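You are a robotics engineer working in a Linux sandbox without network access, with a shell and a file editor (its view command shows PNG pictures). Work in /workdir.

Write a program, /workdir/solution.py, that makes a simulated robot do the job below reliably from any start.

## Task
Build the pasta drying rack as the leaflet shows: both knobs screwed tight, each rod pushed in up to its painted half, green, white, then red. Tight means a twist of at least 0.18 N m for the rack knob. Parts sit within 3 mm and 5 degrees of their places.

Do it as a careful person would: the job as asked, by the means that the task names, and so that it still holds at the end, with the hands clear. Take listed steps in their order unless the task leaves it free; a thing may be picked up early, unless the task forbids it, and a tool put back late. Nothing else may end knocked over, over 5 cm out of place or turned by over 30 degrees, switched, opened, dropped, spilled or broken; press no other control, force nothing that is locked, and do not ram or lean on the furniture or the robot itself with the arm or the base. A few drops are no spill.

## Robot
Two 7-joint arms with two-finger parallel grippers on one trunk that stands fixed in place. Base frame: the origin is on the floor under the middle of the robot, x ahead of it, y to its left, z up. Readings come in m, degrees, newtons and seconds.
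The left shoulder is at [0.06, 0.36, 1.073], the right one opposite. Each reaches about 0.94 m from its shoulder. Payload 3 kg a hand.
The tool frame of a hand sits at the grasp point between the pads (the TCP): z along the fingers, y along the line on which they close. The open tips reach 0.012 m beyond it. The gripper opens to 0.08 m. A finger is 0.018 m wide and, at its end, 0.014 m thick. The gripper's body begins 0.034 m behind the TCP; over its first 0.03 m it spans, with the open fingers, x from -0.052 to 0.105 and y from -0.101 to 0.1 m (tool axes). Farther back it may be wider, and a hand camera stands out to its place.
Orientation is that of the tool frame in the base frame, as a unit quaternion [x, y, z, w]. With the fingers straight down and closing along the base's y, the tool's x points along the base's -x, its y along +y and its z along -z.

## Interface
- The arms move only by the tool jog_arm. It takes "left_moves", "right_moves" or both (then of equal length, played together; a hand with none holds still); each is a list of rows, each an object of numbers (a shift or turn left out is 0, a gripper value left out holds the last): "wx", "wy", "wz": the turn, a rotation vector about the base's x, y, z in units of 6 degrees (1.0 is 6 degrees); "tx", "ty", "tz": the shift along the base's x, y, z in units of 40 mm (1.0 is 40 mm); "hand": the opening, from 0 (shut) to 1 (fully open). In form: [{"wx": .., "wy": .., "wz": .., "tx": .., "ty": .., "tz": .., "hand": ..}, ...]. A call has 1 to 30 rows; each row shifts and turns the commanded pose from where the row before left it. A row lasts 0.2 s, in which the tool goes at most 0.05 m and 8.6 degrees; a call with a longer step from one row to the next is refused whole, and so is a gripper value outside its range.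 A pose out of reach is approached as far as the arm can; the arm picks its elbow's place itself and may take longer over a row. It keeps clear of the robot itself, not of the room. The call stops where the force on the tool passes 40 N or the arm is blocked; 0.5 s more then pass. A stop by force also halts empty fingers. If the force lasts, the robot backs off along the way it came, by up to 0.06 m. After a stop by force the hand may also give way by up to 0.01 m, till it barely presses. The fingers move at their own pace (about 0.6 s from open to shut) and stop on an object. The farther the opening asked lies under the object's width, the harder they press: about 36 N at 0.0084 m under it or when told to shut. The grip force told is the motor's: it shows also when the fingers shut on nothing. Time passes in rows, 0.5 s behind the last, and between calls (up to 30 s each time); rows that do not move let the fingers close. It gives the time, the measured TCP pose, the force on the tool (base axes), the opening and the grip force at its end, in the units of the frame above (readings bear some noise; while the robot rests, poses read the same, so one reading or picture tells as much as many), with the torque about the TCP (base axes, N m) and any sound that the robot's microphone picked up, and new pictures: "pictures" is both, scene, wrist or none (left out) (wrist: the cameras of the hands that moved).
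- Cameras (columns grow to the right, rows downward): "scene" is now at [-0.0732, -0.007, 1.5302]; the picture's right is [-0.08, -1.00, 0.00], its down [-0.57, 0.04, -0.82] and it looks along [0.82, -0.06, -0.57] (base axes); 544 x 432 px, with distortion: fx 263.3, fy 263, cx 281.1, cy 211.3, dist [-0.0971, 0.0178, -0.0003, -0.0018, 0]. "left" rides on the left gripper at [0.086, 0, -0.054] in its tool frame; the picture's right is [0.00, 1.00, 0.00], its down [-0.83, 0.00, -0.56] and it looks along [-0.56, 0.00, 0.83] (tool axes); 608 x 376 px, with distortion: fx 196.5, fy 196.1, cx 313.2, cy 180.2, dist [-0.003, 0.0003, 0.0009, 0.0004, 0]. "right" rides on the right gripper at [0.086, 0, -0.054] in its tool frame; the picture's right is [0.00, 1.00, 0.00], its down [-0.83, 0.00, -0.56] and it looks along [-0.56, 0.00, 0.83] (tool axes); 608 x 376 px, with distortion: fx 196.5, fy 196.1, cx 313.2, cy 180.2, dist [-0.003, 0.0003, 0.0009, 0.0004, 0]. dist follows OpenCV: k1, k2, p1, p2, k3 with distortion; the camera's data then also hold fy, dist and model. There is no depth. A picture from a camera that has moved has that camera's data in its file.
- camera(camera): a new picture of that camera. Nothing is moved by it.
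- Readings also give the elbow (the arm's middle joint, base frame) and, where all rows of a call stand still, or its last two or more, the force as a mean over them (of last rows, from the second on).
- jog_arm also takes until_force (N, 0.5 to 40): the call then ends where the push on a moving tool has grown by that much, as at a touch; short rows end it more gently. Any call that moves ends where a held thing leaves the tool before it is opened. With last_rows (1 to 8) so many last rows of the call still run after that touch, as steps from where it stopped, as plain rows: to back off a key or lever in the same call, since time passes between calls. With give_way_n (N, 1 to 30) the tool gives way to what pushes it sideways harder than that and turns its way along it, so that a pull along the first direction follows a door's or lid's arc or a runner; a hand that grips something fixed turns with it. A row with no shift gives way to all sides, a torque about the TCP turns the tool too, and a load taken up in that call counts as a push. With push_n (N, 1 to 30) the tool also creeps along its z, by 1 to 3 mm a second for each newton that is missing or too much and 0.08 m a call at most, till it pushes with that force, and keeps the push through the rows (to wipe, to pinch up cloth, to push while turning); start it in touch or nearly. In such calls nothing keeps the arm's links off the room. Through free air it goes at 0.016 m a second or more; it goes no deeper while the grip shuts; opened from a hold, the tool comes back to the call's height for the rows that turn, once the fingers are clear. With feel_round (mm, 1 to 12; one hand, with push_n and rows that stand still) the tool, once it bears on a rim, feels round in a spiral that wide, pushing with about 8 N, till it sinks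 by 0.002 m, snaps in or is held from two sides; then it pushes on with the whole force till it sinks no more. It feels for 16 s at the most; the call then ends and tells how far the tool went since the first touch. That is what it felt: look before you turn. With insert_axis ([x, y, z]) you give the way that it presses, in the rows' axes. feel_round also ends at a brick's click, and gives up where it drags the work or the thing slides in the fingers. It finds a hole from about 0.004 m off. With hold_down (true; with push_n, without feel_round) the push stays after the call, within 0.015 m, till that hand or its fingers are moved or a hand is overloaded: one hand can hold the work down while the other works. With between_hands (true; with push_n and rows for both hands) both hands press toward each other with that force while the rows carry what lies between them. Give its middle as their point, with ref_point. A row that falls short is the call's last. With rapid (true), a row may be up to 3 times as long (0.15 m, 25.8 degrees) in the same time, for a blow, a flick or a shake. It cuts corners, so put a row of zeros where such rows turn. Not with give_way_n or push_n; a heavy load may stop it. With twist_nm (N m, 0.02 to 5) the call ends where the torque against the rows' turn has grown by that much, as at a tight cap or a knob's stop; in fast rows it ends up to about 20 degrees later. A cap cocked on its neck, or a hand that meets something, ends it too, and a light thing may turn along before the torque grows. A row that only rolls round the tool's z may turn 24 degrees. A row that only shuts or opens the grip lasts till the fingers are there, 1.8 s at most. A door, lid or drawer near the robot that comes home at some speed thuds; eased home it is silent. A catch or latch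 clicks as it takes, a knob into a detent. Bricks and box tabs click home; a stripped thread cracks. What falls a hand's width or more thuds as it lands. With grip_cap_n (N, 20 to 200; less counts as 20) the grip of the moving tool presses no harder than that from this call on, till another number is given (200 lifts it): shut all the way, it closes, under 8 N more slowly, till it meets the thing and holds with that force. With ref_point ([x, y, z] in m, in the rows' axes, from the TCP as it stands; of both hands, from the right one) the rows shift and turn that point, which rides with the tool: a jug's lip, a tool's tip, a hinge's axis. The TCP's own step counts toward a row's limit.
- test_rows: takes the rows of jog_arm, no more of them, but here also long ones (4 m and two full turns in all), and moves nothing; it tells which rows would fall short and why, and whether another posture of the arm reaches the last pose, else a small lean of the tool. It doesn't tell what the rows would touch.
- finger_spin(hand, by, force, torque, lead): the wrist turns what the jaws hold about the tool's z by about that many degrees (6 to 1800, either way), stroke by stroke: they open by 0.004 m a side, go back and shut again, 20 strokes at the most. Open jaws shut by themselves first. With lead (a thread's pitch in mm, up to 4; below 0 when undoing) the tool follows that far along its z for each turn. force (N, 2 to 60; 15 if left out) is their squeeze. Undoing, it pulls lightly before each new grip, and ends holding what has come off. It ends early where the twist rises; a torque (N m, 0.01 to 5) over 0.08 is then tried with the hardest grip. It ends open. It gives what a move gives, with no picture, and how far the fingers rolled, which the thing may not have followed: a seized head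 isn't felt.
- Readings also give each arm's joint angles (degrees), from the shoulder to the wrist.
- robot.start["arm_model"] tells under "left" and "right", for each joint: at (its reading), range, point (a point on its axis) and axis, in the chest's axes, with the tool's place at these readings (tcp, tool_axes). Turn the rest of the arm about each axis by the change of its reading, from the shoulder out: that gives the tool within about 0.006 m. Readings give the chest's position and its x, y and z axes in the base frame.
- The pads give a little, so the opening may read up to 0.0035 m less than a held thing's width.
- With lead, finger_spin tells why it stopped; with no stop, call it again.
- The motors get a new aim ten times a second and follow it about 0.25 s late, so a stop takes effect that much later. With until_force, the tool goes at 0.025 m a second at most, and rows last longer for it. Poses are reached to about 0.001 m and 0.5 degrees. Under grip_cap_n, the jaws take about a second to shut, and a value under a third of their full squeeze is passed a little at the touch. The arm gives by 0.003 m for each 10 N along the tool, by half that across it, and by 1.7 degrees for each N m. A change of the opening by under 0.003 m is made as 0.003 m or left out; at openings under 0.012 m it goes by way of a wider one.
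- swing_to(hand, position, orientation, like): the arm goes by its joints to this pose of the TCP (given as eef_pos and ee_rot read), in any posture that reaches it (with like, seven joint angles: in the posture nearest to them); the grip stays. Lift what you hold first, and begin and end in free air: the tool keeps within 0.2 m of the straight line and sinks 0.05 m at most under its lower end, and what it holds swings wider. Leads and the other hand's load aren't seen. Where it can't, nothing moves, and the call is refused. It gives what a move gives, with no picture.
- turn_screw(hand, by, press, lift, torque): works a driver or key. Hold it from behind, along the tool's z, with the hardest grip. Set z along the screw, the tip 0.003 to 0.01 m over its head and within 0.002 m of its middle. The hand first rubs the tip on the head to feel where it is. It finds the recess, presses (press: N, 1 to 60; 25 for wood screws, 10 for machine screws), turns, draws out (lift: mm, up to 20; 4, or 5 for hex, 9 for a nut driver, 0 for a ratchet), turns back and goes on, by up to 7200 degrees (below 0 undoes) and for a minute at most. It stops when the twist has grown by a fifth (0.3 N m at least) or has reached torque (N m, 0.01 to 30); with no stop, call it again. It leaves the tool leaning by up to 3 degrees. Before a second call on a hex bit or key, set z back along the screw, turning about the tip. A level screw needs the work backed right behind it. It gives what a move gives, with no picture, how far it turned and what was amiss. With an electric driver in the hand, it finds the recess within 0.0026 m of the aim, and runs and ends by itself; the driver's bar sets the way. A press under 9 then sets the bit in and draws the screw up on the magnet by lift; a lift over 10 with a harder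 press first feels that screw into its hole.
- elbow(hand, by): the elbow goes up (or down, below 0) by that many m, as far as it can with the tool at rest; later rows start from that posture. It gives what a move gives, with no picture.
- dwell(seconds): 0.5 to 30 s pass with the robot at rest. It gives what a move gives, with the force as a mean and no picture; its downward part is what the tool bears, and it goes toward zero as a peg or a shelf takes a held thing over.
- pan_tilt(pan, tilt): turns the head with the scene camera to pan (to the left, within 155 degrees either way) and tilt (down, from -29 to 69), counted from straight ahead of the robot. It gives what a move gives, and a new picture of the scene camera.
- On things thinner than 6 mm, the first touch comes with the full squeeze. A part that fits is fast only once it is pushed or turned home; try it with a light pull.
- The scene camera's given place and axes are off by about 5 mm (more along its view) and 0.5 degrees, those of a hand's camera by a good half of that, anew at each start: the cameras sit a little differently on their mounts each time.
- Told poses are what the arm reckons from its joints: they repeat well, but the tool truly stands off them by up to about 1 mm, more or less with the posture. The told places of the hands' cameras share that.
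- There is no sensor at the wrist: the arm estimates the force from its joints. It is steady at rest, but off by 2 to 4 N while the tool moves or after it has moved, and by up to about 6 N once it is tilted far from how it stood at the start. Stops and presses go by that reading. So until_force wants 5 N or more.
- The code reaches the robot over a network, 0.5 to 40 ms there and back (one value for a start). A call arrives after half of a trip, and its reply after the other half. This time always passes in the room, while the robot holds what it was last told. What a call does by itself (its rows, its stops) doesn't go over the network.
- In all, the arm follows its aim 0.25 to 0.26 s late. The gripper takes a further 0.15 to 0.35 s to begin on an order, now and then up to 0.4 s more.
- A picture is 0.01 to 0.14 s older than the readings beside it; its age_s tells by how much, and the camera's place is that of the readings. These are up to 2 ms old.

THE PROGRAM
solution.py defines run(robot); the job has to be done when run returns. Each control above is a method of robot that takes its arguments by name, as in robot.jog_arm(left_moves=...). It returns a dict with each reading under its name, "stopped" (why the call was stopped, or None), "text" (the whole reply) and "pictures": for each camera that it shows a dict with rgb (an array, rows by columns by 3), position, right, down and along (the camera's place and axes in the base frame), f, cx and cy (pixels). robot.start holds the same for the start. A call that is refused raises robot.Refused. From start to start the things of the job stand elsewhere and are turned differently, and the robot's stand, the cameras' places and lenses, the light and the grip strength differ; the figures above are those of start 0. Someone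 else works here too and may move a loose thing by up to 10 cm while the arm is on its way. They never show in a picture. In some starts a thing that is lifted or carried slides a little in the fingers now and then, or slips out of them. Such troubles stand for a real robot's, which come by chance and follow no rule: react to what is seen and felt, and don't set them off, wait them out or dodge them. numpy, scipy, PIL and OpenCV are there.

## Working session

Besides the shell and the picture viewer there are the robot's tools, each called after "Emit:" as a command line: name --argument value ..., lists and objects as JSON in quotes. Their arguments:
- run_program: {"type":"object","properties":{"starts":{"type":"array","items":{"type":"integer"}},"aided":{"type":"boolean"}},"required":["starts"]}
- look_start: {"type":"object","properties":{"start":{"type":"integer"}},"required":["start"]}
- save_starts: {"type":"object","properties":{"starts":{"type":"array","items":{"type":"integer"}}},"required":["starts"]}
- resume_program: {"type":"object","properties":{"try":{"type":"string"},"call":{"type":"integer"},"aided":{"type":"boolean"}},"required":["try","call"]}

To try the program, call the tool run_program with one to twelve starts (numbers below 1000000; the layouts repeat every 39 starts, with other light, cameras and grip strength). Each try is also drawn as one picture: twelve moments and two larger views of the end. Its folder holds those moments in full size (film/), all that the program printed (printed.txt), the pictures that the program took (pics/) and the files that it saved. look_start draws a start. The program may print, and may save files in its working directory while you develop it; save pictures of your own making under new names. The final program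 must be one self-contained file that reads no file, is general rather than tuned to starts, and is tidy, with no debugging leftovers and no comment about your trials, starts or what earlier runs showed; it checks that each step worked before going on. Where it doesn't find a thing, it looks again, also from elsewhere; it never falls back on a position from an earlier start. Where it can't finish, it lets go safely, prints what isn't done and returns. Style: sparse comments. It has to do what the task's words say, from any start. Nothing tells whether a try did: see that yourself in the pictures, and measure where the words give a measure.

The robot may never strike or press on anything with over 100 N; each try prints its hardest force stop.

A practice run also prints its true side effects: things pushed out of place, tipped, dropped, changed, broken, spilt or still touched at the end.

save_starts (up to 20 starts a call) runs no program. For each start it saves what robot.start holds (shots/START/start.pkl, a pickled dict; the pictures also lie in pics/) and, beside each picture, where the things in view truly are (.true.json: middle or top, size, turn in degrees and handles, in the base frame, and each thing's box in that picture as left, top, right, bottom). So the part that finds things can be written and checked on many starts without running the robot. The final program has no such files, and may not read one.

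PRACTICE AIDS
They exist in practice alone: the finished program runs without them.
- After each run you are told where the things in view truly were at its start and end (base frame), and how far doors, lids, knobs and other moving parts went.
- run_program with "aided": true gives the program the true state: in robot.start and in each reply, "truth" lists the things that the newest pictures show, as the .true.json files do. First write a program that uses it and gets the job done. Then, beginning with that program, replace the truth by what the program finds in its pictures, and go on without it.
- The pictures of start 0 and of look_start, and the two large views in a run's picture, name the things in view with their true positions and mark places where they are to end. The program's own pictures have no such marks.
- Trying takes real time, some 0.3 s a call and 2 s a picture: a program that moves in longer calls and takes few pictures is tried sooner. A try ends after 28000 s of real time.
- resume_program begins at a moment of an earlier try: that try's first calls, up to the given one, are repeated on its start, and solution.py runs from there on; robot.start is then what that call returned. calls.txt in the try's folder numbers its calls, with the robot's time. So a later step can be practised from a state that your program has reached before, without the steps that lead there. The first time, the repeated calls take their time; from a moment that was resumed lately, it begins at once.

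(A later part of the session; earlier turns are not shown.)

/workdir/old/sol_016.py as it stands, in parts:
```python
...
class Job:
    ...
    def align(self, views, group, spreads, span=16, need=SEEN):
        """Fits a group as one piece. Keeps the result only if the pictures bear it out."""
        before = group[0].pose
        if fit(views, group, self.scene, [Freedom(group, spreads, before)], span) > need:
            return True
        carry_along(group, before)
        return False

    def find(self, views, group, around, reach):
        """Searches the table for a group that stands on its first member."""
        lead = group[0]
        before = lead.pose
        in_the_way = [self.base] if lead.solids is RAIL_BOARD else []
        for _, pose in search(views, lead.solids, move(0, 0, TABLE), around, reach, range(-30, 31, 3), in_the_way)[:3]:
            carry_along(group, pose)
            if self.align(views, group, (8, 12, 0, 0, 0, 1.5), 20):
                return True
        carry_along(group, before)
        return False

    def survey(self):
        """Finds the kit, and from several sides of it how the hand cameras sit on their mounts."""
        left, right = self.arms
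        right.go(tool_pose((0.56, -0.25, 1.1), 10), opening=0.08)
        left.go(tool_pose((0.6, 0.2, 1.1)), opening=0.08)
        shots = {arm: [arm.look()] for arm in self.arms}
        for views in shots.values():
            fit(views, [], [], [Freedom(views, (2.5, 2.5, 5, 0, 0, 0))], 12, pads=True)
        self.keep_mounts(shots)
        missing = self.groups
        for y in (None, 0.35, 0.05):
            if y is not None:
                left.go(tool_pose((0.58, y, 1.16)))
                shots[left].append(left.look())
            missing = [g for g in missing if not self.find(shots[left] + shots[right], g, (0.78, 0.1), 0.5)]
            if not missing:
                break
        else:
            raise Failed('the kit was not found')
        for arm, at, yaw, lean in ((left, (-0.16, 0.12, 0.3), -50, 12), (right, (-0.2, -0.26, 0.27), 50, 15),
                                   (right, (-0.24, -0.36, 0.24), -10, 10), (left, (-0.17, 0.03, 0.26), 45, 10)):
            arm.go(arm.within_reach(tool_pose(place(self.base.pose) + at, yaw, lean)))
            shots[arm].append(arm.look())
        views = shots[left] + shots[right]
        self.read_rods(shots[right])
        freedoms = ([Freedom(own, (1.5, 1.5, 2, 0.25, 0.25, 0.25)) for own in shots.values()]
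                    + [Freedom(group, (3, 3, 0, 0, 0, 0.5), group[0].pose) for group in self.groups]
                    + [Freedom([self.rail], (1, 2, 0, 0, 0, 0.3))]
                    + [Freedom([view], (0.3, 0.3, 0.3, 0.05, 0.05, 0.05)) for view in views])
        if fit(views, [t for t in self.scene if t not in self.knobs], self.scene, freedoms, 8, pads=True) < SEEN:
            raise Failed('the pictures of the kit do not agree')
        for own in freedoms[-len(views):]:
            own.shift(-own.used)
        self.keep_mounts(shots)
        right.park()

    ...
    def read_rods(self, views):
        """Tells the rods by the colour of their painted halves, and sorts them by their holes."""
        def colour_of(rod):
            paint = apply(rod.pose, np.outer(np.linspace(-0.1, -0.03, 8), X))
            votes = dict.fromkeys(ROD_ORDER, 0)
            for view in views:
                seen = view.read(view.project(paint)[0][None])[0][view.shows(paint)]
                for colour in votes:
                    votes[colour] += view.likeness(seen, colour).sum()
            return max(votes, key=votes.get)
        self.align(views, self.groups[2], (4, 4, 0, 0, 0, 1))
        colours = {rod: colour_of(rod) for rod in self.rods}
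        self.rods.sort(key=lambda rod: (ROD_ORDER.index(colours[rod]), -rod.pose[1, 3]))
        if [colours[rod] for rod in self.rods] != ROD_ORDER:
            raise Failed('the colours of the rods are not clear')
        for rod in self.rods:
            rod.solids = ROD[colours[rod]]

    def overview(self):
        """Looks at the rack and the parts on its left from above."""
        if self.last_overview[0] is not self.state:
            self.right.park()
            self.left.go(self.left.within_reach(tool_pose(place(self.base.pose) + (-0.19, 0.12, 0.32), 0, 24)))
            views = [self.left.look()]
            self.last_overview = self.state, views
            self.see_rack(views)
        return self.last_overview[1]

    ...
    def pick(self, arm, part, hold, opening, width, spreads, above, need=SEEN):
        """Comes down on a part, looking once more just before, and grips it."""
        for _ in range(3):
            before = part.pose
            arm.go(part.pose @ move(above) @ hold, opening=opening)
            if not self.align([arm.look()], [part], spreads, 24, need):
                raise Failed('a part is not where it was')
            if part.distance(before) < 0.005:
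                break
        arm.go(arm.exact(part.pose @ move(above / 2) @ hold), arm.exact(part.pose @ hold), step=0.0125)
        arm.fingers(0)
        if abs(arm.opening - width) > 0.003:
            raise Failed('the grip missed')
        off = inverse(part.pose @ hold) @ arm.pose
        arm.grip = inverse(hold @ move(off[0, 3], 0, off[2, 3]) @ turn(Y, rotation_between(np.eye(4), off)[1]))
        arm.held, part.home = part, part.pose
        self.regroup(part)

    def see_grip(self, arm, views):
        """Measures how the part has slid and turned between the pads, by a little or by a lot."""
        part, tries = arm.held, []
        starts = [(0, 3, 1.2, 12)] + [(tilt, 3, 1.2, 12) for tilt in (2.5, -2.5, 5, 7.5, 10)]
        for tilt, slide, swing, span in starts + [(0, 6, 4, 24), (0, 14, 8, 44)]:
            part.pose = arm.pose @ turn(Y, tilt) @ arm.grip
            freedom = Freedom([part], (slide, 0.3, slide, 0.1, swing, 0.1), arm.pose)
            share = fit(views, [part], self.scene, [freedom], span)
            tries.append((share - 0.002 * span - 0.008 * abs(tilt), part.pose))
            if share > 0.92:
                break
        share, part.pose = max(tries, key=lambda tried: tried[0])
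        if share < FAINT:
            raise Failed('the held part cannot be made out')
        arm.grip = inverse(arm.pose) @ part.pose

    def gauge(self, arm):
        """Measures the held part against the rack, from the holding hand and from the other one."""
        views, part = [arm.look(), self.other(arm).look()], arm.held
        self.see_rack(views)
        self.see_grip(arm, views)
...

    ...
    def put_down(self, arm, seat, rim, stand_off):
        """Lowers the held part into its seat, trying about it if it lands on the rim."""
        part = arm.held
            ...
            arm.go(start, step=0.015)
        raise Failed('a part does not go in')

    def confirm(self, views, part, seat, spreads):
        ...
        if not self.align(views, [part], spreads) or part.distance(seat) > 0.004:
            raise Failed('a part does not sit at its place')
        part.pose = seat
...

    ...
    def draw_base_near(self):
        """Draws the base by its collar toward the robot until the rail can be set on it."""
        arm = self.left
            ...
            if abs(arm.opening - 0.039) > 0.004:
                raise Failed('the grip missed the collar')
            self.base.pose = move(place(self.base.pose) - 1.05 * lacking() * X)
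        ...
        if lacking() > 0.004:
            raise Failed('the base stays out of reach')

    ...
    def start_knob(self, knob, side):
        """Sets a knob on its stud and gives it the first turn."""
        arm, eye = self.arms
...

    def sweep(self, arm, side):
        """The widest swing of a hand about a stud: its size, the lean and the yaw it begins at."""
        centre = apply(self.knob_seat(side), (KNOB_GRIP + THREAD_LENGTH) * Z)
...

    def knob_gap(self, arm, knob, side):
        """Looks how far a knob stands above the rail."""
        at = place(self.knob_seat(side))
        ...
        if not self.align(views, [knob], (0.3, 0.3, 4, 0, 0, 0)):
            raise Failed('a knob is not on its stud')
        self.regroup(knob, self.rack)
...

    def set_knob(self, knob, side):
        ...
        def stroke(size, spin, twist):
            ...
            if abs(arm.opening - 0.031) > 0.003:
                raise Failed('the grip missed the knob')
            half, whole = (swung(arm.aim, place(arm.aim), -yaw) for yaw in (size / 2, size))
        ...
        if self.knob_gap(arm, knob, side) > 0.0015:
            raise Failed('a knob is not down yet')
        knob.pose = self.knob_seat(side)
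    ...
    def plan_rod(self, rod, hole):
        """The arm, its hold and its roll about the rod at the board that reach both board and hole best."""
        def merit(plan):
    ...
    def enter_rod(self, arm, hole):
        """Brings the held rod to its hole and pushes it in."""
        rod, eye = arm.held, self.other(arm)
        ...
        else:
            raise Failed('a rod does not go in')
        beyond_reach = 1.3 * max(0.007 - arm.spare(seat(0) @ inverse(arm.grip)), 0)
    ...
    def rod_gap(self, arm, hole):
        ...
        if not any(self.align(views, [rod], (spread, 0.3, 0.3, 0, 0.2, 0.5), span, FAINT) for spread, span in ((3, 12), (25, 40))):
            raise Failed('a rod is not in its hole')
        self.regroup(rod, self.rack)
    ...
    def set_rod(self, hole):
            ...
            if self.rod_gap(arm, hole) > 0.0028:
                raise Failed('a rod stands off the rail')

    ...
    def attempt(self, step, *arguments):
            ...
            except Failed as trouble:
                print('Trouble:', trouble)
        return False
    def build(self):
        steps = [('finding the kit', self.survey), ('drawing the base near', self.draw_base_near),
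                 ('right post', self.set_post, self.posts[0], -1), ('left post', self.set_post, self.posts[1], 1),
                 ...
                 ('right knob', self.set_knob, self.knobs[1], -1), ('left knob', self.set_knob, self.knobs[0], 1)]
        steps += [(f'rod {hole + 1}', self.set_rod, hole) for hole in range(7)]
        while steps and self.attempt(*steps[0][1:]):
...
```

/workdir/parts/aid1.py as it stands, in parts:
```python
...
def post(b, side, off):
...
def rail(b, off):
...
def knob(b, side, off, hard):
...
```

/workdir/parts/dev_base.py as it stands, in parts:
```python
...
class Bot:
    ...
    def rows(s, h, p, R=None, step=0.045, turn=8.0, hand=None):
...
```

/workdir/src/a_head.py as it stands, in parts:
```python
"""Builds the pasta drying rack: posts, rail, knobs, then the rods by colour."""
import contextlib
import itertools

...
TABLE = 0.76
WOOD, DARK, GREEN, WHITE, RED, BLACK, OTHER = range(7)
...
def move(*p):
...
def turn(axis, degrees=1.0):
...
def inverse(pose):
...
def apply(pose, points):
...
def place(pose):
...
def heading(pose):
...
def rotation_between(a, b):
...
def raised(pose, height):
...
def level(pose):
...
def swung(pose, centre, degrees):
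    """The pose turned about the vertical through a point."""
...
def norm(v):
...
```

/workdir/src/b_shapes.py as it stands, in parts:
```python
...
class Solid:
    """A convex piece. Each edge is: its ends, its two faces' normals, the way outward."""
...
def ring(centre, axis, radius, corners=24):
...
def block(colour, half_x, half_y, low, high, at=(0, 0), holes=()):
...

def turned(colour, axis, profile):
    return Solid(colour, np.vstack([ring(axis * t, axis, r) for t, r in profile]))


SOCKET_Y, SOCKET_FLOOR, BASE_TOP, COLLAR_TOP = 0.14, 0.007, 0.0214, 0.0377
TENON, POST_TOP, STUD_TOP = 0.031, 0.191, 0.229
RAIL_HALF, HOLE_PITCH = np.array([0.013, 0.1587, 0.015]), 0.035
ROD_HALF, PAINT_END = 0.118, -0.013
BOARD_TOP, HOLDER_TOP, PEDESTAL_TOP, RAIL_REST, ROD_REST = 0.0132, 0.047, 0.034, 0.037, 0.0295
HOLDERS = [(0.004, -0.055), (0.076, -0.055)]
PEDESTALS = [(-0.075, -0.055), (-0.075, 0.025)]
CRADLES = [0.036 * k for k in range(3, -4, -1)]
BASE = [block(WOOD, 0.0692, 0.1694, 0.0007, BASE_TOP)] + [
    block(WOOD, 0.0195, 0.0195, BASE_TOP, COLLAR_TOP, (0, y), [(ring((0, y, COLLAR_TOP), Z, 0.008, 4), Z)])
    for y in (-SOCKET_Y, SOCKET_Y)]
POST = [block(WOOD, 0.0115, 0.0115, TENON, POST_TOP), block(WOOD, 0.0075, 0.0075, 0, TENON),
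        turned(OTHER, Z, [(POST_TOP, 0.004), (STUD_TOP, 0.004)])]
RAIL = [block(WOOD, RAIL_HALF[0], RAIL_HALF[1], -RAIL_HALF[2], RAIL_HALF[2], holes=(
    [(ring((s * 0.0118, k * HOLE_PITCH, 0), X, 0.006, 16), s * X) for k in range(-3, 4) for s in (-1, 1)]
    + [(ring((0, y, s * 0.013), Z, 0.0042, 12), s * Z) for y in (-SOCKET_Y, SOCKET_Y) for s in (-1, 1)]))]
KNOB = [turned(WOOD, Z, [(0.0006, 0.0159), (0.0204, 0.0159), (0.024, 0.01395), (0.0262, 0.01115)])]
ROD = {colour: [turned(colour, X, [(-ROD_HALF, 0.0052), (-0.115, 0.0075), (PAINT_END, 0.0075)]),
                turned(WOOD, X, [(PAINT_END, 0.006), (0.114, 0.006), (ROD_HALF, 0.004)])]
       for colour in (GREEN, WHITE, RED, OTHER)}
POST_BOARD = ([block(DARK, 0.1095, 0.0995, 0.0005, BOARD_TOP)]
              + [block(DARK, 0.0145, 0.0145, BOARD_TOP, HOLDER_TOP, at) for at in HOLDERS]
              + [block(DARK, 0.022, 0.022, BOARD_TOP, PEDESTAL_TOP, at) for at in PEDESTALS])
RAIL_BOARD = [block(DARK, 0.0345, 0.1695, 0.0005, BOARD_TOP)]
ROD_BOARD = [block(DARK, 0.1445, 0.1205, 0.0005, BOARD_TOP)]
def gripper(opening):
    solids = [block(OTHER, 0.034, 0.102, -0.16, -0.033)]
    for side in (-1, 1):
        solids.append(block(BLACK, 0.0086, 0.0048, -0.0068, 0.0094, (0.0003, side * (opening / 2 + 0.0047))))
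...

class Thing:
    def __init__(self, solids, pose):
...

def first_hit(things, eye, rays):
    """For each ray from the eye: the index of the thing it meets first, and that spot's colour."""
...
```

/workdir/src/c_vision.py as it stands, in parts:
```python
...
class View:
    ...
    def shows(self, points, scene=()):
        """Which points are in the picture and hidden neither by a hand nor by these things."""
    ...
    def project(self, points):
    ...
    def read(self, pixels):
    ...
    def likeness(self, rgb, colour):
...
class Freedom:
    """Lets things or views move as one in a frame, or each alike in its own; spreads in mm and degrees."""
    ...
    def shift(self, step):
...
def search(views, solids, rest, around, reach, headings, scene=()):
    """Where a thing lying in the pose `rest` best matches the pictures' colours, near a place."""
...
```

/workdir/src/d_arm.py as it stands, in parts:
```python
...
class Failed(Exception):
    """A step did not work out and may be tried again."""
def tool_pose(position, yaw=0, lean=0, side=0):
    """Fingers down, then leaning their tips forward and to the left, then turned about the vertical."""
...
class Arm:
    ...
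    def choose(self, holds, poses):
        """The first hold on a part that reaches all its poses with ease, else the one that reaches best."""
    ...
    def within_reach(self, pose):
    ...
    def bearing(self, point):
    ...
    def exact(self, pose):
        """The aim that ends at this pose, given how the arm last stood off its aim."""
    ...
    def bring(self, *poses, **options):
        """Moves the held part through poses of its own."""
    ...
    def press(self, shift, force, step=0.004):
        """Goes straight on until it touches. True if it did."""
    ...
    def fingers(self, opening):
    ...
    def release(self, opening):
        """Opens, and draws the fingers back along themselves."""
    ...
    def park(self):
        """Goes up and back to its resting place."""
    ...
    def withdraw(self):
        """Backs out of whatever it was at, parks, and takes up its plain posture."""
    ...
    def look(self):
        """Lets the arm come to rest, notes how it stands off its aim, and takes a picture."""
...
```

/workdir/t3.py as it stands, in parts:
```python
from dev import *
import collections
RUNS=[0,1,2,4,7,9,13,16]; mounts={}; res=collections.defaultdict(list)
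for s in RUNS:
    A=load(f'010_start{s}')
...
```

```bash
cd /workdir && cp -r src old/src_v3b && python3 - <<'E'
p='src/b_shapes.py'; s=open(p).read()
def rep(a,b,n=1):
    global s
    assert s.count(a)==n,(a,s.count(a)); s=s.replace(a,b)
rep('''def turned(colour, axis, profile):
    return Solid(colour, np.vstack([ring(axis * t, axis, r) for t, r in profile]))
''','''def turned(colour, axis, profile, holes=()):
    return Solid(colour, np.vstack([ring(axis * t, axis, r) for t, r in profile]), holes)
''')
rep('''(0.024, 0.01395), (0.0262, 0.01115)])]''','''(0.024, 0.01395), (0.0262, 0.01115)],
               [(ring((0, 0, 0.0006), Z, 0.0042, 12), -Z)])]''')
rep('''    solids = [block(OTHER, 0.034, 0.102, -0.16, -0.033)]
''','''    solids = [block(OTHER, 0.034, 0.102, -0.16, -0.033), block(OTHER, 0.035, 0.03, -0.085, -0.034, (0.07, 0))]
''')
old=s[s.index("class Thing:"):s.index("def first_hit")]
rep(old,'''def turns(axis, step):
    return [turn(axis, angle) for angle in range(0, 360, step)]


# For a stray part: its width in the grip, where to take it, how it may lie, and the turns that leave it alike.
Kind = collections.namedtuple('Kind', 'width grip lies twins')
POST_KIND = Kind(0.023, move(0, 0, 0.16), [move(-0.1, 0, 0.0115) @ turn(Y, 90)], turns(Z, 90))
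RAIL_KIND = Kind(0.026, move(0, HOLE_PITCH / 2, 0.004) @ turn(Z, 90),
                 [move(0, 0, 0.015), move(0, 0, 0.013) @ turn(Y, 90)], turns(Z, 180))
KNOB_KIND = Kind(0.031, move(0, 0, 0.016), [move(0, 0, 0), move(-0.013, 0, 0.016) @ turn(Y, 90),
                                            move(0, 0, 0.0265) @ turn(Y, 180)], turns(Z, 15))
ROD_KIND = Kind(0.014, move(-0.035, 0, 0.006), [move(0, 0, 0.007)], turns(X, 10))


class Thing:
    def __init__(self, solids, pose):
        self.solids, self.pose = solids, pose

    def outline(self, pose=None):
        edges = np.vstack([solid.edges for solid in self.solids])
        return apply(self.pose if pose is None else pose, np.linspace(edges[:, 0], edges[:, 1], 9).reshape(-1, 3))

    def distance(self, pose):
        """How far its farthest corner is from where it would be in another pose."""
        return norm(self.outline(pose) - self.outline()).max()

    def contains(self, points):
        local = apply(inverse(self.pose), points)
        return any((local @ s.planes[:, :3].T + s.planes[:, 3]).max(1).min() < 0 for s in self.solids)


class Part(Thing):
    """A piece of the kit. It has a slot on the board that leads its tray, and a seat on the base."""

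    def __init__(self, solids, kind, tray, slot, base, seat=None):
        self.kind, self.tray, self.slot, self.base, self.seat = kind, tray, slot, base, seat
        super().__init__(solids, self.home)
        tray.append(self)

    @property
    def home(self):
        return self.tray[0].pose @ self.slot

    @property
    def goal(self):
        return self.base.pose @ self.seat


''')
rep('''ROD_HALF, PAINT_END = 0.118, -0.013
''','''RAIL_HEIGHT = SOCKET_FLOOR + POST_TOP + RAIL_HALF[2]
ROD_HALF, PAINT_END = 0.118, -0.013
''')
open(p,'w').write(s)
p='src/a_head.py'; s=open(p).read()
rep("import contextlib\n","import collections\nimport contextlib\n")
open(p,'w').write(s)
E
cat > src/e_job.py <<'E'


# ---------------------------------------------------------------- the job

SEEN, FAINT = 0.5, 0.35
ROD_ORDER = [GREEN] * 2 + [WHITE] * 3 + [RED] * 2
NUDGES = [np.array([x, y, 0]) * 0.003 for x, y in ((0, 0), (0, 0), (1, 0), (-1, 0), (0, 1), (0, -1))]
THREAD_PITCH, THREAD_LENGTH, KNOB_GRIP = 0.00125, 0.0075, 0.018
RAIL_HOLD = tool_pose((0, HOLE_PITCH / 2, 0.009), 90, -35)
ROLLS = (0, 20, 40, 55)


def carry_along(group, pose):
    change = pose @ inverse(group[0].pose)
    for thing in group:
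        thing.pose = change @ thing.pose


class Job:
    def __init__(self, robot):
        self.robot, self.state = robot, robot.start
        self.arms = self.left, self.right = Arm(self, 'left', 1), Arm(self, 'right', -1)
        # A group is a thing on the table, followed by the parts that it carries.
        self.groups = [[Thing(solids, move(0, 0, TABLE))] for solids in (BASE, POST_BOARD, ROD_BOARD, RAIL_BOARD)]
        self.rack, post_tray, rod_tray, rail_tray = self.groups
        self.base, *self.boards = (group[0] for group in self.groups)
        self.posts = [Part(POST, POST_KIND, post_tray, move(*at, HOLDER_TOP - TENON), self.base, move(0, y, SOCKET_FLOOR))
                      for at, y in zip(HOLDERS, (-SOCKET_Y, SOCKET_Y))]
        self.knobs = [Part(KNOB, KNOB_KIND, post_tray, move(*at, PEDESTAL_TOP), self.base, move(0, y, RAIL_TOP))
                      for at, y in zip(PEDESTALS, (-SOCKET_Y, SOCKET_Y))]
        self.rail = Part(RAIL, RAIL_KIND, rail_tray, move(0, 0, RAIL_REST), self.base, move(0, 0, RAIL_HEIGHT))
        self.rods = [Part(ROD[OTHER], ROD_KIND, rod_tray, move(0, y, ROD_REST), self.base) for y in CRADLES]
        self.scene = [thing for group in self.groups for thing in group]
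        self.last_overview = None, None
        self.to_turn = 0

    def other(self, arm):
        return self.right if arm is self.left else self.left

    def holder(self):
        return next((arm for arm in self.arms if arm.held), None)

    def regroup(self, part, group=None):
        for other in self.groups:
            if part in other:
                other.remove(part)
        if group is not None:
            group.append(part)

    # ---- finding things

    def align(self, views, group, spreads, span=16, need=SEEN):
        """Fits a group as one piece. Keeps the result only if the pictures bear it out."""
        before = group[0].pose
        if fit(views, group, self.scene, [Freedom(group, spreads, before)], span) > need:
            return True
        carry_along(group, before)
        return False

    def find(self, views, group, around, reach):
        """Searches the table for a group that stands on its first member."""
        lead = group[0]
        before = lead.pose
        in_the_way = [self.base] if lead.solids is RAIL_BOARD else []
        found = search(views, lead.solids, move(0, 0, TABLE), around, reach, range(-30, 31, 3), in_the_way)
        for pose in found[:3]:
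            carry_along(group, pose)
            if self.align(views, group, (8, 12, 0, 0, 0, 1.5), 20):
                return True
        carry_along(group, before)
        return False

    def survey(self):
        """Finds the kit, and from several sides of it how the hand cameras sit on their mounts."""
        left, right = self.arms
        right.go(tool_pose((0.56, -0.25, 1.1), 10), opening=0.08)
        left.go(tool_pose((0.6, 0.2, 1.1)), opening=0.08)
        shots = {arm: [arm.look()] for arm in self.arms}
        for views in shots.values():
            fit(views, [], [], [Freedom(views, (2.5, 2.5, 5, 0, 0, 0))], 12, pads=True)
        self.keep_mounts(shots)
        missing = self.groups
        for y in (None, 0.35, 0.05):
            if y is not None:
                left.go(tool_pose((0.58, y, 1.16)))
                shots[left].append(left.look())
            missing = [g for g in missing if not self.find(shots[left] + shots[right], g, (0.78, 0.1), 0.5)]
            if not missing:
                break
        else:
            raise Failed('the kit was not found')
        for arm, at, yaw, lean in ((left, (-0.16, 0.12, 0.3), -50, 12), (right, (-0.2, -0.26, 0.27), 50, 15),
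                                   (right, (-0.24, -0.36, 0.24), -10, 10), (left, (-0.17, 0.03, 0.26), 45, 10)):
            arm.go(arm.within_reach(tool_pose(place(self.base.pose) + at, yaw, lean)))
            shots[arm].append(arm.look())
        views = shots[left] + shots[right]
        self.read_rods(shots[right])
        freedoms = ([Freedom(own, (1.5, 1.5, 2, 0.25, 0.25, 0.25)) for own in shots.values()]
                    + [Freedom(group, (3, 3, 0, 0, 0, 0.5), group[0].pose) for group in self.groups]
                    + [Freedom([self.rail], (1, 2, 0, 0, 0, 0.3))]
                    + [Freedom([view], (0.3, 0.3, 0.3, 0.05, 0.05, 0.05)) for view in views])
        if fit(views, [t for t in self.scene if t not in self.knobs], self.scene, freedoms, 8, pads=True) < SEEN:
            raise Failed('the pictures of the kit do not agree')
        for own in freedoms[-len(views):]:
            own.shift(-own.used)
        self.keep_mounts(shots)
        right.park()

    @staticmethod
    def keep_mounts(shots):
        for arm, views in shots.items():
            arm.mount = inverse(views[0].hands[0].pose) @ views[0].pose

    def read_rods(self, views):
        """Tells the rods by the colour of their painted halves, and gives each its hole."""
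        def colour_of(rod):
            paint = apply(rod.pose, np.outer(np.linspace(-0.1, -0.03, 8), X))
            votes = dict.fromkeys(ROD_ORDER, 0)
            for view in views:
                seen = view.read(view.project(paint)[0][None])[0][view.shows(paint)]
                for colour in votes:
                    votes[colour] += view.likeness(seen, colour).sum()
            return max(votes, key=votes.get)

        self.locate(views, self.rods[0].tray)
        colours = {rod: colour_of(rod) for rod in self.rods}
        self.rods.sort(key=lambda rod: (ROD_ORDER.index(colours[rod]), -rod.pose[1, 3]))
        if [colours[rod] for rod in self.rods] != ROD_ORDER:
            raise Failed('the colours of the rods are not clear')
        for hole, rod in enumerate(self.rods):
            rod.solids, rod.seat = ROD[colours[rod]], move(0, (3 - hole) * HOLE_PITCH, RAIL_HEIGHT)

    def overview(self):
        """Looks at the rack and the parts on its left from above."""
        if self.last_overview[0] is not self.state:
            self.right.park()
            self.left.go(self.left.within_reach(tool_pose(place(self.base.pose) + (-0.19, 0.12, 0.32), 0, 24)))
            views = [self.left.look()]
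            self.last_overview = self.state, views
            self.locate(views, self.rack)
        return self.last_overview[1]

    def look_down(self, spot):
        """Two views of a place on the table, from above the height of the rack."""
        arm = self.left if spot[1] > self.base.pose[1, 3] - 0.13 else self.right
        self.other(arm).park()
        views = []
        for yaw in (-35, 35):
            arm.go(arm.within_reach(swung(tool_pose((spot[0] - 0.1, spot[1], TABLE + 0.32)), spot, yaw)))
            views.append(arm.look())
        return views

    def locate(self, views, group):
        """Makes sure of where the rack or a board stands, which may have been moved."""
        lead = group[0]
        carry_along(group, raised(lead.pose, TABLE - lead.pose[2, 3]))
        if not (self.align(views, group, (3, 3, 0, 0, 0, 0.7)) or self.align(views, group, (12, 12, 0, 0, 0, 4), 28)
                or self.find(views, group, place(lead.pose), 0.14)):
            raise Failed('the rack or a board is not to be seen')

    # ---- handling parts

    def pick(self, arm, part, hold, opening, width, spreads, above, need=SEEN):
        """Comes down on a part, looking once more just before, and grips it."""
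        if part in part.tray:
            part.slot = inverse(part.tray[0].pose) @ part.pose
            self.regroup(part)
        for _ in range(3):
            before = part.pose
            arm.go(part.pose @ move(above) @ hold, opening=opening)
            if not self.align([arm.look()], [part], spreads, 24, need):
                raise Failed('a part is not where it was')
            if part.distance(before) < 0.005:
                break
        arm.go(arm.exact(part.pose @ move(above / 2) @ hold), arm.exact(part.pose @ hold), step=0.0125)
        arm.fingers(0)
        if abs(arm.opening - width) > 0.003:
            raise Failed('the grip missed')
        off = inverse(part.pose @ hold) @ arm.pose
        arm.grip = inverse(hold @ move(off[0, 3], 0, off[2, 3]) @ turn(Y, rotation_between(np.eye(4), off)[1]))
        arm.held = part

    def see_grip(self, arm, views):
        """Measures how the part has slid and turned between the pads, by a little or by a lot."""
        part, tries = arm.held, []
        starts = [(tilt, 3, 1.2, 12) for tilt in (0, 2.5, -2.5, 5, 7.5, 10)] + [(0, 6, 4, 24), (0, 14, 8, 44)]
        for tilt, slide, swing, span in starts:
            part.pose = arm.pose @ turn(Y, tilt) @ arm.grip
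            freedom = Freedom([part], (slide, 0.3, slide, 0.1, swing, 0.1), arm.pose)
            share = fit(views, [part], self.scene, [freedom], span)
            tries.append((share - 0.002 * span - 0.008 * abs(tilt), part.pose))
            if share > 0.92:
                break
        share, part.pose = max(tries, key=lambda tried: tried[0])
        if share < FAINT:
            raise Failed('the held part cannot be made out')
        arm.grip = inverse(arm.pose) @ part.pose

    def gauge(self, arm):
        """Measures the held part against the rack, from the holding hand and from the other one."""
        views, part = [arm.look(), self.other(arm).look()], arm.held
        self.locate(views, self.rack)
        self.see_grip(arm, views)
        freedoms = [Freedom(self.rack, (1.5, 1, 1, 0, 0, 0.3), self.base.pose),
                    Freedom([part], (1.5, 0.3, 1.5, 0.1, 0.7, 0.1), arm.pose),
                    Freedom(views[1:], (1.5, 1.5, 1.5, 0.15, 0.15, 0.15))]
        fit(views, self.rack + [part], self.scene, freedoms, 8)
        arm.grip = inverse(arm.pose) @ part.pose

    def line_up(self, arm, offset):
        """Holds the part at an offset from its seat, and corrects until it is seen to be there."""
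        part = arm.held
        for _ in range(3):
            arm.bring(part.goal @ offset)
            self.gauge(arm)
            if part.distance(part.goal @ offset) < 0.005:
                return

    def put_down(self, arm, rim, stand_off):
        """Lowers the held part into its seat, trying about it if it lands on the rim."""
        part = arm.held
        for nudge in NUDGES:
            self.line_up(arm, move(stand_off))
            arm.bring(raised(part.goal, stand_off[2]), move(nudge) @ raised(part.goal, rim + 0.01), step=0.012)
            start = arm.aim
            for force in (6, 9):
                arm.press((part.goal[2, 3] - part.pose[2, 3] - 0.005) * Z, force)
                left_over = part.pose[2, 3] - part.goal[2, 3]
                if left_over < 0.003:
                    self.regroup(part, self.rack)
                    return
                if left_over > rim - 0.006:
                    break
            arm.go(start, step=0.015)
        raise Failed('a part does not go in')

    def confirm(self, part, spreads):
        """Checks from above that a part sits in its seat."""
        self.regroup(part)
        views = self.overview()
        part.pose = part.goal
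        if not self.align(views, [part], spreads) or part.distance(part.goal) > 0.004:
            raise Failed('a part does not sit at its place')
        part.pose = part.goal
        self.regroup(part, self.rack)

    # ---- stray parts

    def seek(self, part):
        """Looks for a stray part on its board, where it was last, and over the rest of the table."""
        x, y, _ = place(self.base.pose)
        others = [t for t in self.scene if t is not part and t not in self.boards]
        spots = [(place(part.home), part.tray), (place(part.pose), None), (place(part.goal), self.rack),
                 (np.array([x - 0.06, y + 0.32, 0]), None), (np.array([x - 0.06, y - 0.32, 0]), None)]
        for spot, group in spots:
            views = self.look_down(spot)
            if group:
                self.locate(views, group)
                part.pose = start = part.goal if group is self.rack else part.home
                if self.align(views, [part], (4, 4, 2, 1, 1, 1), 12, 0.7) and part.distance(start) < 0.009:
                    self.regroup(part, group)
                    return
            tries = [(0.65, None)]
            for lying, floor in itertools.product(part.kind.lies, (0, BOARD_TOP, PEDESTAL_TOP)):
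                rest = raised(lying, TABLE + floor)
                for part.pose in search(views, part.solids, rest, spot, 0.2, range(0, 360, 4), others)[:3]:
                    share = fit(views, [part], self.scene, [Freedom([part], (6, 6, 6, 3, 3, 3))])
                    if not any(other.contains([part.outline().mean(0)]) for other in others):
                        tries.append((share, part.pose))
            found = max(tries, key=lambda tried: tried[0])[1]
            part.pose = part.home if found is None else found
            if found is not None:
                return
        raise Failed('a part is lost')

    def has_room(self, pose, opening, part):
        hand = Thing(gripper(opening), pose)
        points = hand.outline()
        return points[:, 2].min() > TABLE + 0.002 and not any(
            thing.contains(points) or hand.contains(thing.outline()) for thing in self.scene if thing is not part)

    def retrieve(self, part):
        """Finds a stray part and puts it back in its slot."""
        self.seek(part)
        if part in part.tray + self.rack:
            return
        width, grip, _, twins = part.kind
        plans = []
        for arm, twin, lean in itertools.product(self.arms, twins, range(-50, 61, 5)):
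            hold = grip @ tool_pose((0, 0, 0), 0, lean)
            there, home = part.pose @ twin @ hold, part.home @ hold
            yaw = heading(there @ turn(Z, 90)) + 90
            twist = abs((yaw - arm.bearing(place(there)) + 180) % 360 - 180)
            if abs(there[2, 1]) < 0.14 and twist < 118 and arm.spare(there, home, raised(there, 0.1)) > 0.008:
                plans.append((max(there[2, 2], home[2, 2]) + abs(there[2, 1]) + twist / 2000, arm, twin, hold))
        for _, arm, twin, hold in sorted(plans, key=lambda plan: plan[0]):
            if all(self.has_room(pose @ hold, width + 0.012, part) for pose in (part.pose @ twin, part.home)):
                break
        else:
            raise Failed('a part lies where it cannot be taken')
        part.pose = part.pose @ twin
        self.other(arm).park()
        arm.go(arm.within_reach(move(-0.1, 0, 0.3) @ part.pose @ hold), move(-0.04, 0, 0.12) @ part.pose @ hold)
        self.pick(arm, part, hold, width + 0.012, width, (2, 2, 2, 1, 1, 1), 0.06 * part.pose[2, :3], FAINT)
        arm.slide(0.06 * Z, step=0.012)
        arm.go(arm.within_reach(move(-0.06, 0, 0.1) @ arm.aim))
        self.lay_back(arm)
        self.seek(part)
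        if part not in part.tray:
            raise Failed('a part did not stay in its slot')

    def lay_back(self, arm):
        """Sets the held part down in its slot."""
        part = arm.held
        self.other(arm).park()
        arm.go(arm.within_reach(move(-0.1, 0, 0.16) @ part.home @ inverse(arm.grip)))
        arm.bring(raised(part.home, 0.05))
        with contextlib.suppress(Failed):
            views = [arm.look()]
            self.locate(views, part.tray)
            self.see_grip(arm, views)
        arm.bring(raised(part.home, 0.04))
        arm.press(-0.043 * Z, 6)
        arm.release(arm.opening + 0.009)
        arm.park()

    # ---- base, posts and rail

    def draw_base_near(self):
        """Draws the base by its collar toward the robot until the rail can be set on it."""
        arm = self.left
        hold = tool_pose((0, SOCKET_Y, COLLAR_TOP + 0.001), -180, -15)

        def lacking():
            return 0.004 - arm.spare(raised(self.rail.goal, 0.046) @ RAIL_HOLD)

        if lacking() < 0.003:
            return
        way = [tool_pose(place(self.base.pose) + at, yaw, lean)
               for at, yaw, lean in (((-0.2, 0.06, 0.32), -60, 0), ((-0.14, 0.06, 0.3), -180, -15))]
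        arm.go(*way, opening=0.056)
        for _ in range(3):
            arm.go(self.base.pose @ move(-0.02, -0.02, 0.1) @ hold)
            self.locate([arm.look()], self.rack)
            if lacking() < 0.003:
                break
            arm.go(*(arm.exact(raised(self.base.pose @ hold, z)) for z in (0.03, 0)), step=0.02)
            arm.fingers(0)
            if abs(arm.opening - 0.039) > 0.004:
                raise Failed('the grip missed the collar')
            self.base.pose = move(place(self.base.pose) - 1.05 * lacking() * X)
            arm.go(arm.exact(self.base.pose @ hold), step=0.004, spin=1)
            arm.fingers(0.056)
            arm.slide(0.03 * Z)
        arm.go(*way[::-1])
        if lacking() > 0.004:
            raise Failed('the base stays out of reach')

    def set_post(self, post):
        arm, eye = self.arms
        if post in post.tray:
            self.locate(self.overview(), post.tray)
            holds = [tool_pose((0, 0, POST_TOP + 0.017), yaw, lean)
                     for yaw, lean in ((-15, 15), (-20, 22), (-30, 29), (-38, 36))]
            hold = arm.choose(holds, [post.pose, raised(post.pose, 0.075), post.goal, raised(post.goal, 0.06)])
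            arm.go(move(-0.06, 0, 0.08) @ post.pose @ hold, opening=0.04)
            self.pick(arm, post, hold, 0.04, 0.0073, (4, 4, 0, 0, 0, 0.2), 0.05 * Z)
            arm.slide(0.075 * Z, step=0.015)
            self.see_grip(arm, [arm.look()])
            arm.bring(move(-0.03, -0.07, post.goal[2, 3] + 0.075 - post.pose[2, 3]) @ level(post.pose))
        if arm.held:
            stand_off = np.array([-0.004 * max(np.degrees(np.arccos(-arm.grip[2, 2])) - 15, 0), 0, 0.06])
            arm.bring(post.goal @ move(stand_off + 0.015 * Z))
            eye.go(eye.within_reach(post.goal @ tool_pose((-0.13, -0.18, 0.24), 55, 30)))
            self.put_down(arm, TENON, stand_off)
            arm.release(0.04)
            arm.slide(0.03 * Z - 0.03 * X)
        self.confirm(post, (1, 1, 8, 0.3, 0.3, 1))

    def set_rail(self, rail):
        arm, eye = self.arms
        if rail in rail.tray:
            self.locate(self.overview(), rail.tray)
            arm.go(tool_pose(place(rail.pose) + 0.24 * Z - 0.03 * X, 45), rail.pose @ tool_pose(0.15 * Z, 90),
                   opening=0.048)
            self.pick(arm, rail, RAIL_HOLD, 0.048, 0.026, (3, 4, 0, 0, 0, 1), 0.08 * Z)
            arm.slide(0.05 * Z, step=0.0125)
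            self.see_grip(arm, [arm.look()])
        if arm.held:
            arm.bring(move(-0.14, 0, 0.065) @ rail.goal, move(-0.03, 0, 0.06) @ rail.goal)
            eye.go(eye.within_reach(self.base.pose @ tool_pose((-0.15, -0.26, 0.32), 45, 40)))
            self.put_down(arm, 0.034, 0.046 * Z)
            arm.release(0.048)
            arm.go(move(-0.015, 0, 0.03) @ arm.aim, rail.goal @ tool_pose((-0.15, 0.11, 0.1), 45))
        self.confirm(rail, (1, 1, 8, 1.5, 0.3, 0.3))

    # ---- knobs

    def start_knob(self, knob):
        """Sets a knob on its stud and gives it the first turn."""
        arm, eye = self.arms
        ahead = arm.bearing(place(knob.goal)) - heading(knob.goal)

        def over(height, yaw):
            return move(0, 0, THREAD_LENGTH + height) @ turn(Z, ahead + yaw)

        if not arm.held:
            self.locate(self.overview(), knob.tray)
            holds = [tool_pose(KNOB_GRIP * Z, 0, lean) for lean in (0, 12, 22, 30, 36, 40)]
            hold = arm.choose(holds, [knob.goal @ over(0.015, yaw) for yaw in (-20, 20)])
            knob.pose = move(place(knob.pose)) @ turn(Z, -1.5 * np.degrees(np.arccos(-hold[2, 2])))
            arm.go(move(-0.02, 0.02, 0.18) @ knob.pose @ hold, opening=0.056)
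            self.pick(arm, knob, hold, 0.056, 0.031, (4, 4, 0, 0, 0, 0), 0.05 * Z)
            arm.slide(0.04 * Z, step=0.01)
            arm.slide(0.2 * Z)
        arm.bring(move(-0.06, 0, 0) @ knob.goal @ over(0.035, 0))
        eye.go(eye.within_reach(knob.goal @ tool_pose((-0.1, -0.2, 0.09), 60, 40)))
        self.line_up(arm, over(0.015, 20))
        arm.bring(knob.goal @ over(0.008, 20), step=0.004)
        arm.press(-0.013 * Z, 5, 0.002)
        arm.go(*(swung(arm.aim, place(knob.pose), -yaw) for yaw in (20, 40)))
        arm.release(0.048)
        knob.pose, self.to_turn = knob.goal @ over(0, -20), 360 * THREAD_LENGTH / THREAD_PITCH - 40
        self.regroup(knob, self.rack)

    def sweep(self, arm, knob):
        """The widest swing of a hand about a stud: its size, the lean and the yaw it begins at."""
        centre, side = apply(knob.goal, (KNOB_GRIP + THREAD_LENGTH) * Z), np.sign(knob.seat[1, 3])
        sweeps = [(0, 0, 0)]
        for lean in (0, 15, 25, 35, 45):
            yaws = [yaw for yaw in arm.bearing(centre) + arm.side * np.arange(-80 if lean else -170, 81, 2)
                    if arm.spare(tool_pose(centre, yaw, lean)) > 0.007
                    and (lean <= 25 or side * (yaw - heading(knob.goal)) < 55)]
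            if yaws:
                sweeps.append((np.ptp(yaws), lean, max(yaws)))
        return max(sweeps, key=lambda sweep: sweep[0] - sweep[1])

    def knob_gap(self, arm, knob):
        """Looks how far a knob stands above the rail."""
        at = place(knob.goal)
        arm.go(move(at) @ turn(Z, arm.bearing(at)) @ tool_pose((-0.07, 0, 0.075), 0, 25), opening=0.048)
        views = [arm.look()]
        self.regroup(knob)
        self.locate(views, self.rack)
        knob.pose = raised(knob.goal, THREAD_LENGTH / 2)
        if not self.align(views, [knob], (0.3, 0.3, 4, 0, 0, 0)):
            raise Failed('a knob is not on its stud')
        self.regroup(knob, self.rack)
        return knob.pose[2, 3] - knob.goal[2, 3]

    def set_knob(self, knob):
        if knob not in self.rack:
            self.start_knob(knob)
        arm = max(self.arms, key=lambda arm: self.sweep(arm, knob)[0] + 20 * arm.side)
        self.other(arm).park()
        self.to_turn = max(self.to_turn, 360 * self.knob_gap(arm, knob) / THREAD_PITCH - 300)
        widest, lean, first = self.sweep(arm, knob)
        if widest < 20:
            raise Failed('a knob is out of reach')

        def at(yaw):
            height = THREAD_PITCH * max(round(self.to_turn / 360), 0)
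            return tool_pose(apply(knob.goal, (KNOB_GRIP + height) * Z) - arm.sag[:3], first - yaw, lean)

        def stroke(size, spin, twist):
            """Turns the knob, then opens and swings back. True if the twist rose on the way."""
            arm.fingers(0)
            if abs(arm.opening - 0.031) > 0.003:
                raise Failed('the grip missed the knob')
            half, whole = (swung(arm.aim, place(arm.aim), -yaw) for yaw in (size / 2, size))
            free = arm.jog(arm.rows([half, whole], spin=spin), twist_nm=twist)
            self.to_turn -= size / 2 - rotation_between(half, arm.aim)[2]
            back = arm.rows([move(place(at(0)) - place(arm.aim)) @ arm.aim, at(size / 2), at(0)], spin=20)
            arm.jog([{'hand': 0.6}] + back, rapid=True)
            return not free

        arm.go(at(widest / 2) @ move(-0.04 * Z), at(widest / 2), at(0), step=0.02)
        while self.to_turn > 16:
            stroke(min(widest, self.to_turn - 6), 8.4, 0.35)
        # The twist reading is rough, so it takes several rises to be sure of the seat.
        rises = 0
        while rises < (2 if self.to_turn < -25 else 4) and self.to_turn > -200:
            rises += stroke(16, 2, 0.3)
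        stroke(16, 2, 0.45)
        arm.go(at(widest / 2), at(widest / 2) @ move(-0.04 * Z))
        if self.knob_gap(arm, knob) > 0.0015:
            raise Failed('a knob is not down yet')
        knob.pose = knob.goal

    # ---- rods

    def plan_rod(self, rod):
        """The arm, its hold and its roll about the rod at the board that reach both board and hole best."""
        def merit(plan):
            arm, hold, before, after = plan
            spare = arm.spare(level(rod.pose) @ turn(X, before) @ hold, rod.goal @ turn(X, after) @ hold)
            return min(spare, 0.02) - 0.003 * (arm is self.left) + 0.05 * hold[0, 3] - 0.00005 * after + 0.001 * before

        rolls = [(self.right, 0, roll) for roll in ROLLS] + [(self.left, roll, 0) for roll in (0, -6)]
        return max(((arm, tool_pose((PAINT_END - back, 0, 0.0035), 0, 20), before, after)
                    for arm, before, after in rolls for back in (0.055, 0.066, 0.076)), key=merit)[:3]

    def fetch_rod(self, rod):
        arm, hold, roll = self.plan_rod(rod)
        self.other(arm).park()
        rod.pose = level(rod.pose) @ turn(X, roll)
        x, grip = self.base.pose[0, 3], rod.pose @ hold
        arm.go(move(x - 0.22 - arm.aim[0, 3], 0, 1.04 - arm.aim[2, 3]) @ arm.aim,
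               move(x - 0.22 - grip[0, 3], 0, 0.16) @ grip, opening=0.023)
        self.locate([arm.look()], rod.tray)
        self.pick(arm, rod, hold, 0.023, 0.014, (4, 3, 0, 0, 0, 1), 0.07 * Z, FAINT)
        arm.slide(0.04 * Z, step=0.012)
        self.see_grip(arm, [arm.look()])
        arm.bring(move(min(x - 0.19 - rod.pose[0, 3], 0), 0, 0.11) @ rod.pose)
        return arm

    def has_entered(self, arm):
        """Whether the held rod's tip is in its hole, and is not pushing the rack over."""
        rod, base = arm.held, self.base.pose
        hole = place(rod.goal)
        seen = self.align([arm.look()], self.rack, (5, 2, 0, 0.1, 2, 2), 24)
        pushed = norm(place(rod.goal) - hole)
        carry_along(self.rack, base)
        if not seen or pushed > 0.004:
            return False
        self.gauge(arm)
        tip = apply(inverse(rod.goal) @ rod.pose, ROD_HALF * X)
        return tip[0] > -0.007 and norm(tip[1:]) < 0.005

    def enter_rod(self, arm):
        """Brings the held rod to its hole and pushes it in."""
        rod, eye = arm.held, self.other(arm)
        clear = ROD_HALF + RAIL_HALF[0] + 0.01

        def spare(roll):
            return arm.spare(rod.goal @ turn(X, roll) @ inverse(arm.grip))

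        def before(back, aside=(0, 0, 0)):
            return move(aside - back * X) @ turn(X, roll)

        roll = max(ROLLS, key=lambda roll: min(spare(roll), 0.02) - 0.00005 * roll)
        arm.bring(rod.goal @ before(clear + 0.04, 0.045 * Z))
        eye.go(eye.within_reach(rod.goal @ tool_pose((-0.11, 0.19 * eye.side, 0.12), -65 * eye.side, 40)))
        for nudge in NUDGES:
            self.line_up(arm, before(clear + 0.005, 0.018 * Z))
            arm.bring(*(rod.goal @ before(clear - gone, np.roll(nudge, 1)) for gone in (-0.005, 0.004, 0.023)),
                      step=0.005)
            if self.has_entered(arm):
                break
            arm.slide(-0.025 * rod.pose[:3, 0], step=0.01)
        else:
            raise Failed('a rod does not go in')
        beyond_reach = 1.3 * max(0.007 - spare(roll), 0)
        arm.bring(rod.goal @ before(beyond_reach + 0.012), step=0.015)
        arm.bring(rod.goal @ before(beyond_reach - 0.0028), step=0.004)
        arm.release(0.02)
        self.regroup(rod, self.rack)

    def face_rod(self, arm, rod):
        self.other(arm).park()
        arm.go(arm.within_reach(rod.goal @ tool_pose((-0.135, 0, 0.085), 0, 20)))
        return [arm.look()]

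    def rod_gap(self, views, rod):
        """How far a rod's painted half is seen to stand off the rail."""
        self.regroup(rod)
        self.locate(views, self.rack)
        rod.pose = rod.goal @ turn(Y, -2)
        if not any(self.align(views, [rod], (spread, 0.3, 0.3, 0, 0.2, 0.5), span, FAINT)
                   for spread, span in ((3, 12), (25, 40))):
            raise Failed('a rod is not in its hole')
        self.regroup(rod, self.rack)
        return -(inverse(rod.goal) @ rod.pose)[0, 3]

    def set_rod(self, rod):
        def behind(back):
            return rod.goal @ tool_pose((-ROD_HALF - 0.0125 - back, 0, 0), 0, 20)

        arm = pusher = max(self.arms, key=lambda arm: arm.spare(behind(0)))
        if rod not in self.rack:
            arm = self.holder() or self.fetch_rod(rod)
            self.enter_rod(arm)
        gap = self.rod_gap(self.face_rod(arm, rod), rod)
        if gap > 0.0018:
            self.other(pusher).park()
            pusher.go(raised(behind(gap + 0.02), 0.08), behind(gap + 0.02), opening=0)
            pusher.go(pusher.exact(behind(-0.002)), step=0.005)
            pusher.slide(-0.03 * X)
            if self.rod_gap(self.face_rod(pusher, rod), rod) > 0.0028:
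                raise Failed('a rod stands off the rail')

    def rods_astray(self):
        """The rods that a last look shows off the rail."""
        views = self.face_rod(self.left, self.rods[3])
        return [rod for rod in self.rods if self.rod_gap(views, rod) > 0.0028]

    def check_rods(self):
        for rod in [rod for rod in self.rods if rod not in self.rack] or self.rods_astray():
            if not self.attempt(self.set_rod, rod):
                raise Failed('a rod does not stay in its hole')

    # ---- the whole

    def attempt(self, step, *parts):
        """Does a step, and after a mishap clears up and does it again."""
        for again in range(5):
            try:
                if again:
                    for arm in self.arms:
                        arm.withdraw()
                if again > 1 and self.holder():
                    self.lay_back(self.holder())
                for part in parts:
                    if not self.holder() and part not in part.tray + self.rack:
                        self.retrieve(part)
                step(*parts)
                return True
            except Failed as trouble:
                print('Trouble:', trouble)
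        return False

    def build(self):
        steps = [('finding the kit', self.survey), ('drawing the base near', self.draw_base_near)]
        steps += [(f'{side} post', self.set_post, post) for side, post in zip(('right', 'left'), self.posts)]
        steps += [('rail', self.set_rail, self.rail)]
        steps += [(f'{side} knob', self.set_knob, knob) for side, knob in zip(('right', 'left'), self.knobs)]
        steps += [(f'rod {hole + 1}', lambda hole=hole: self.attempt(self.set_rod, self.rods[hole])) for hole in range(7)]
        steps += [('the last check', self.check_rods)]
E
echo
```

```text
(no output)
```

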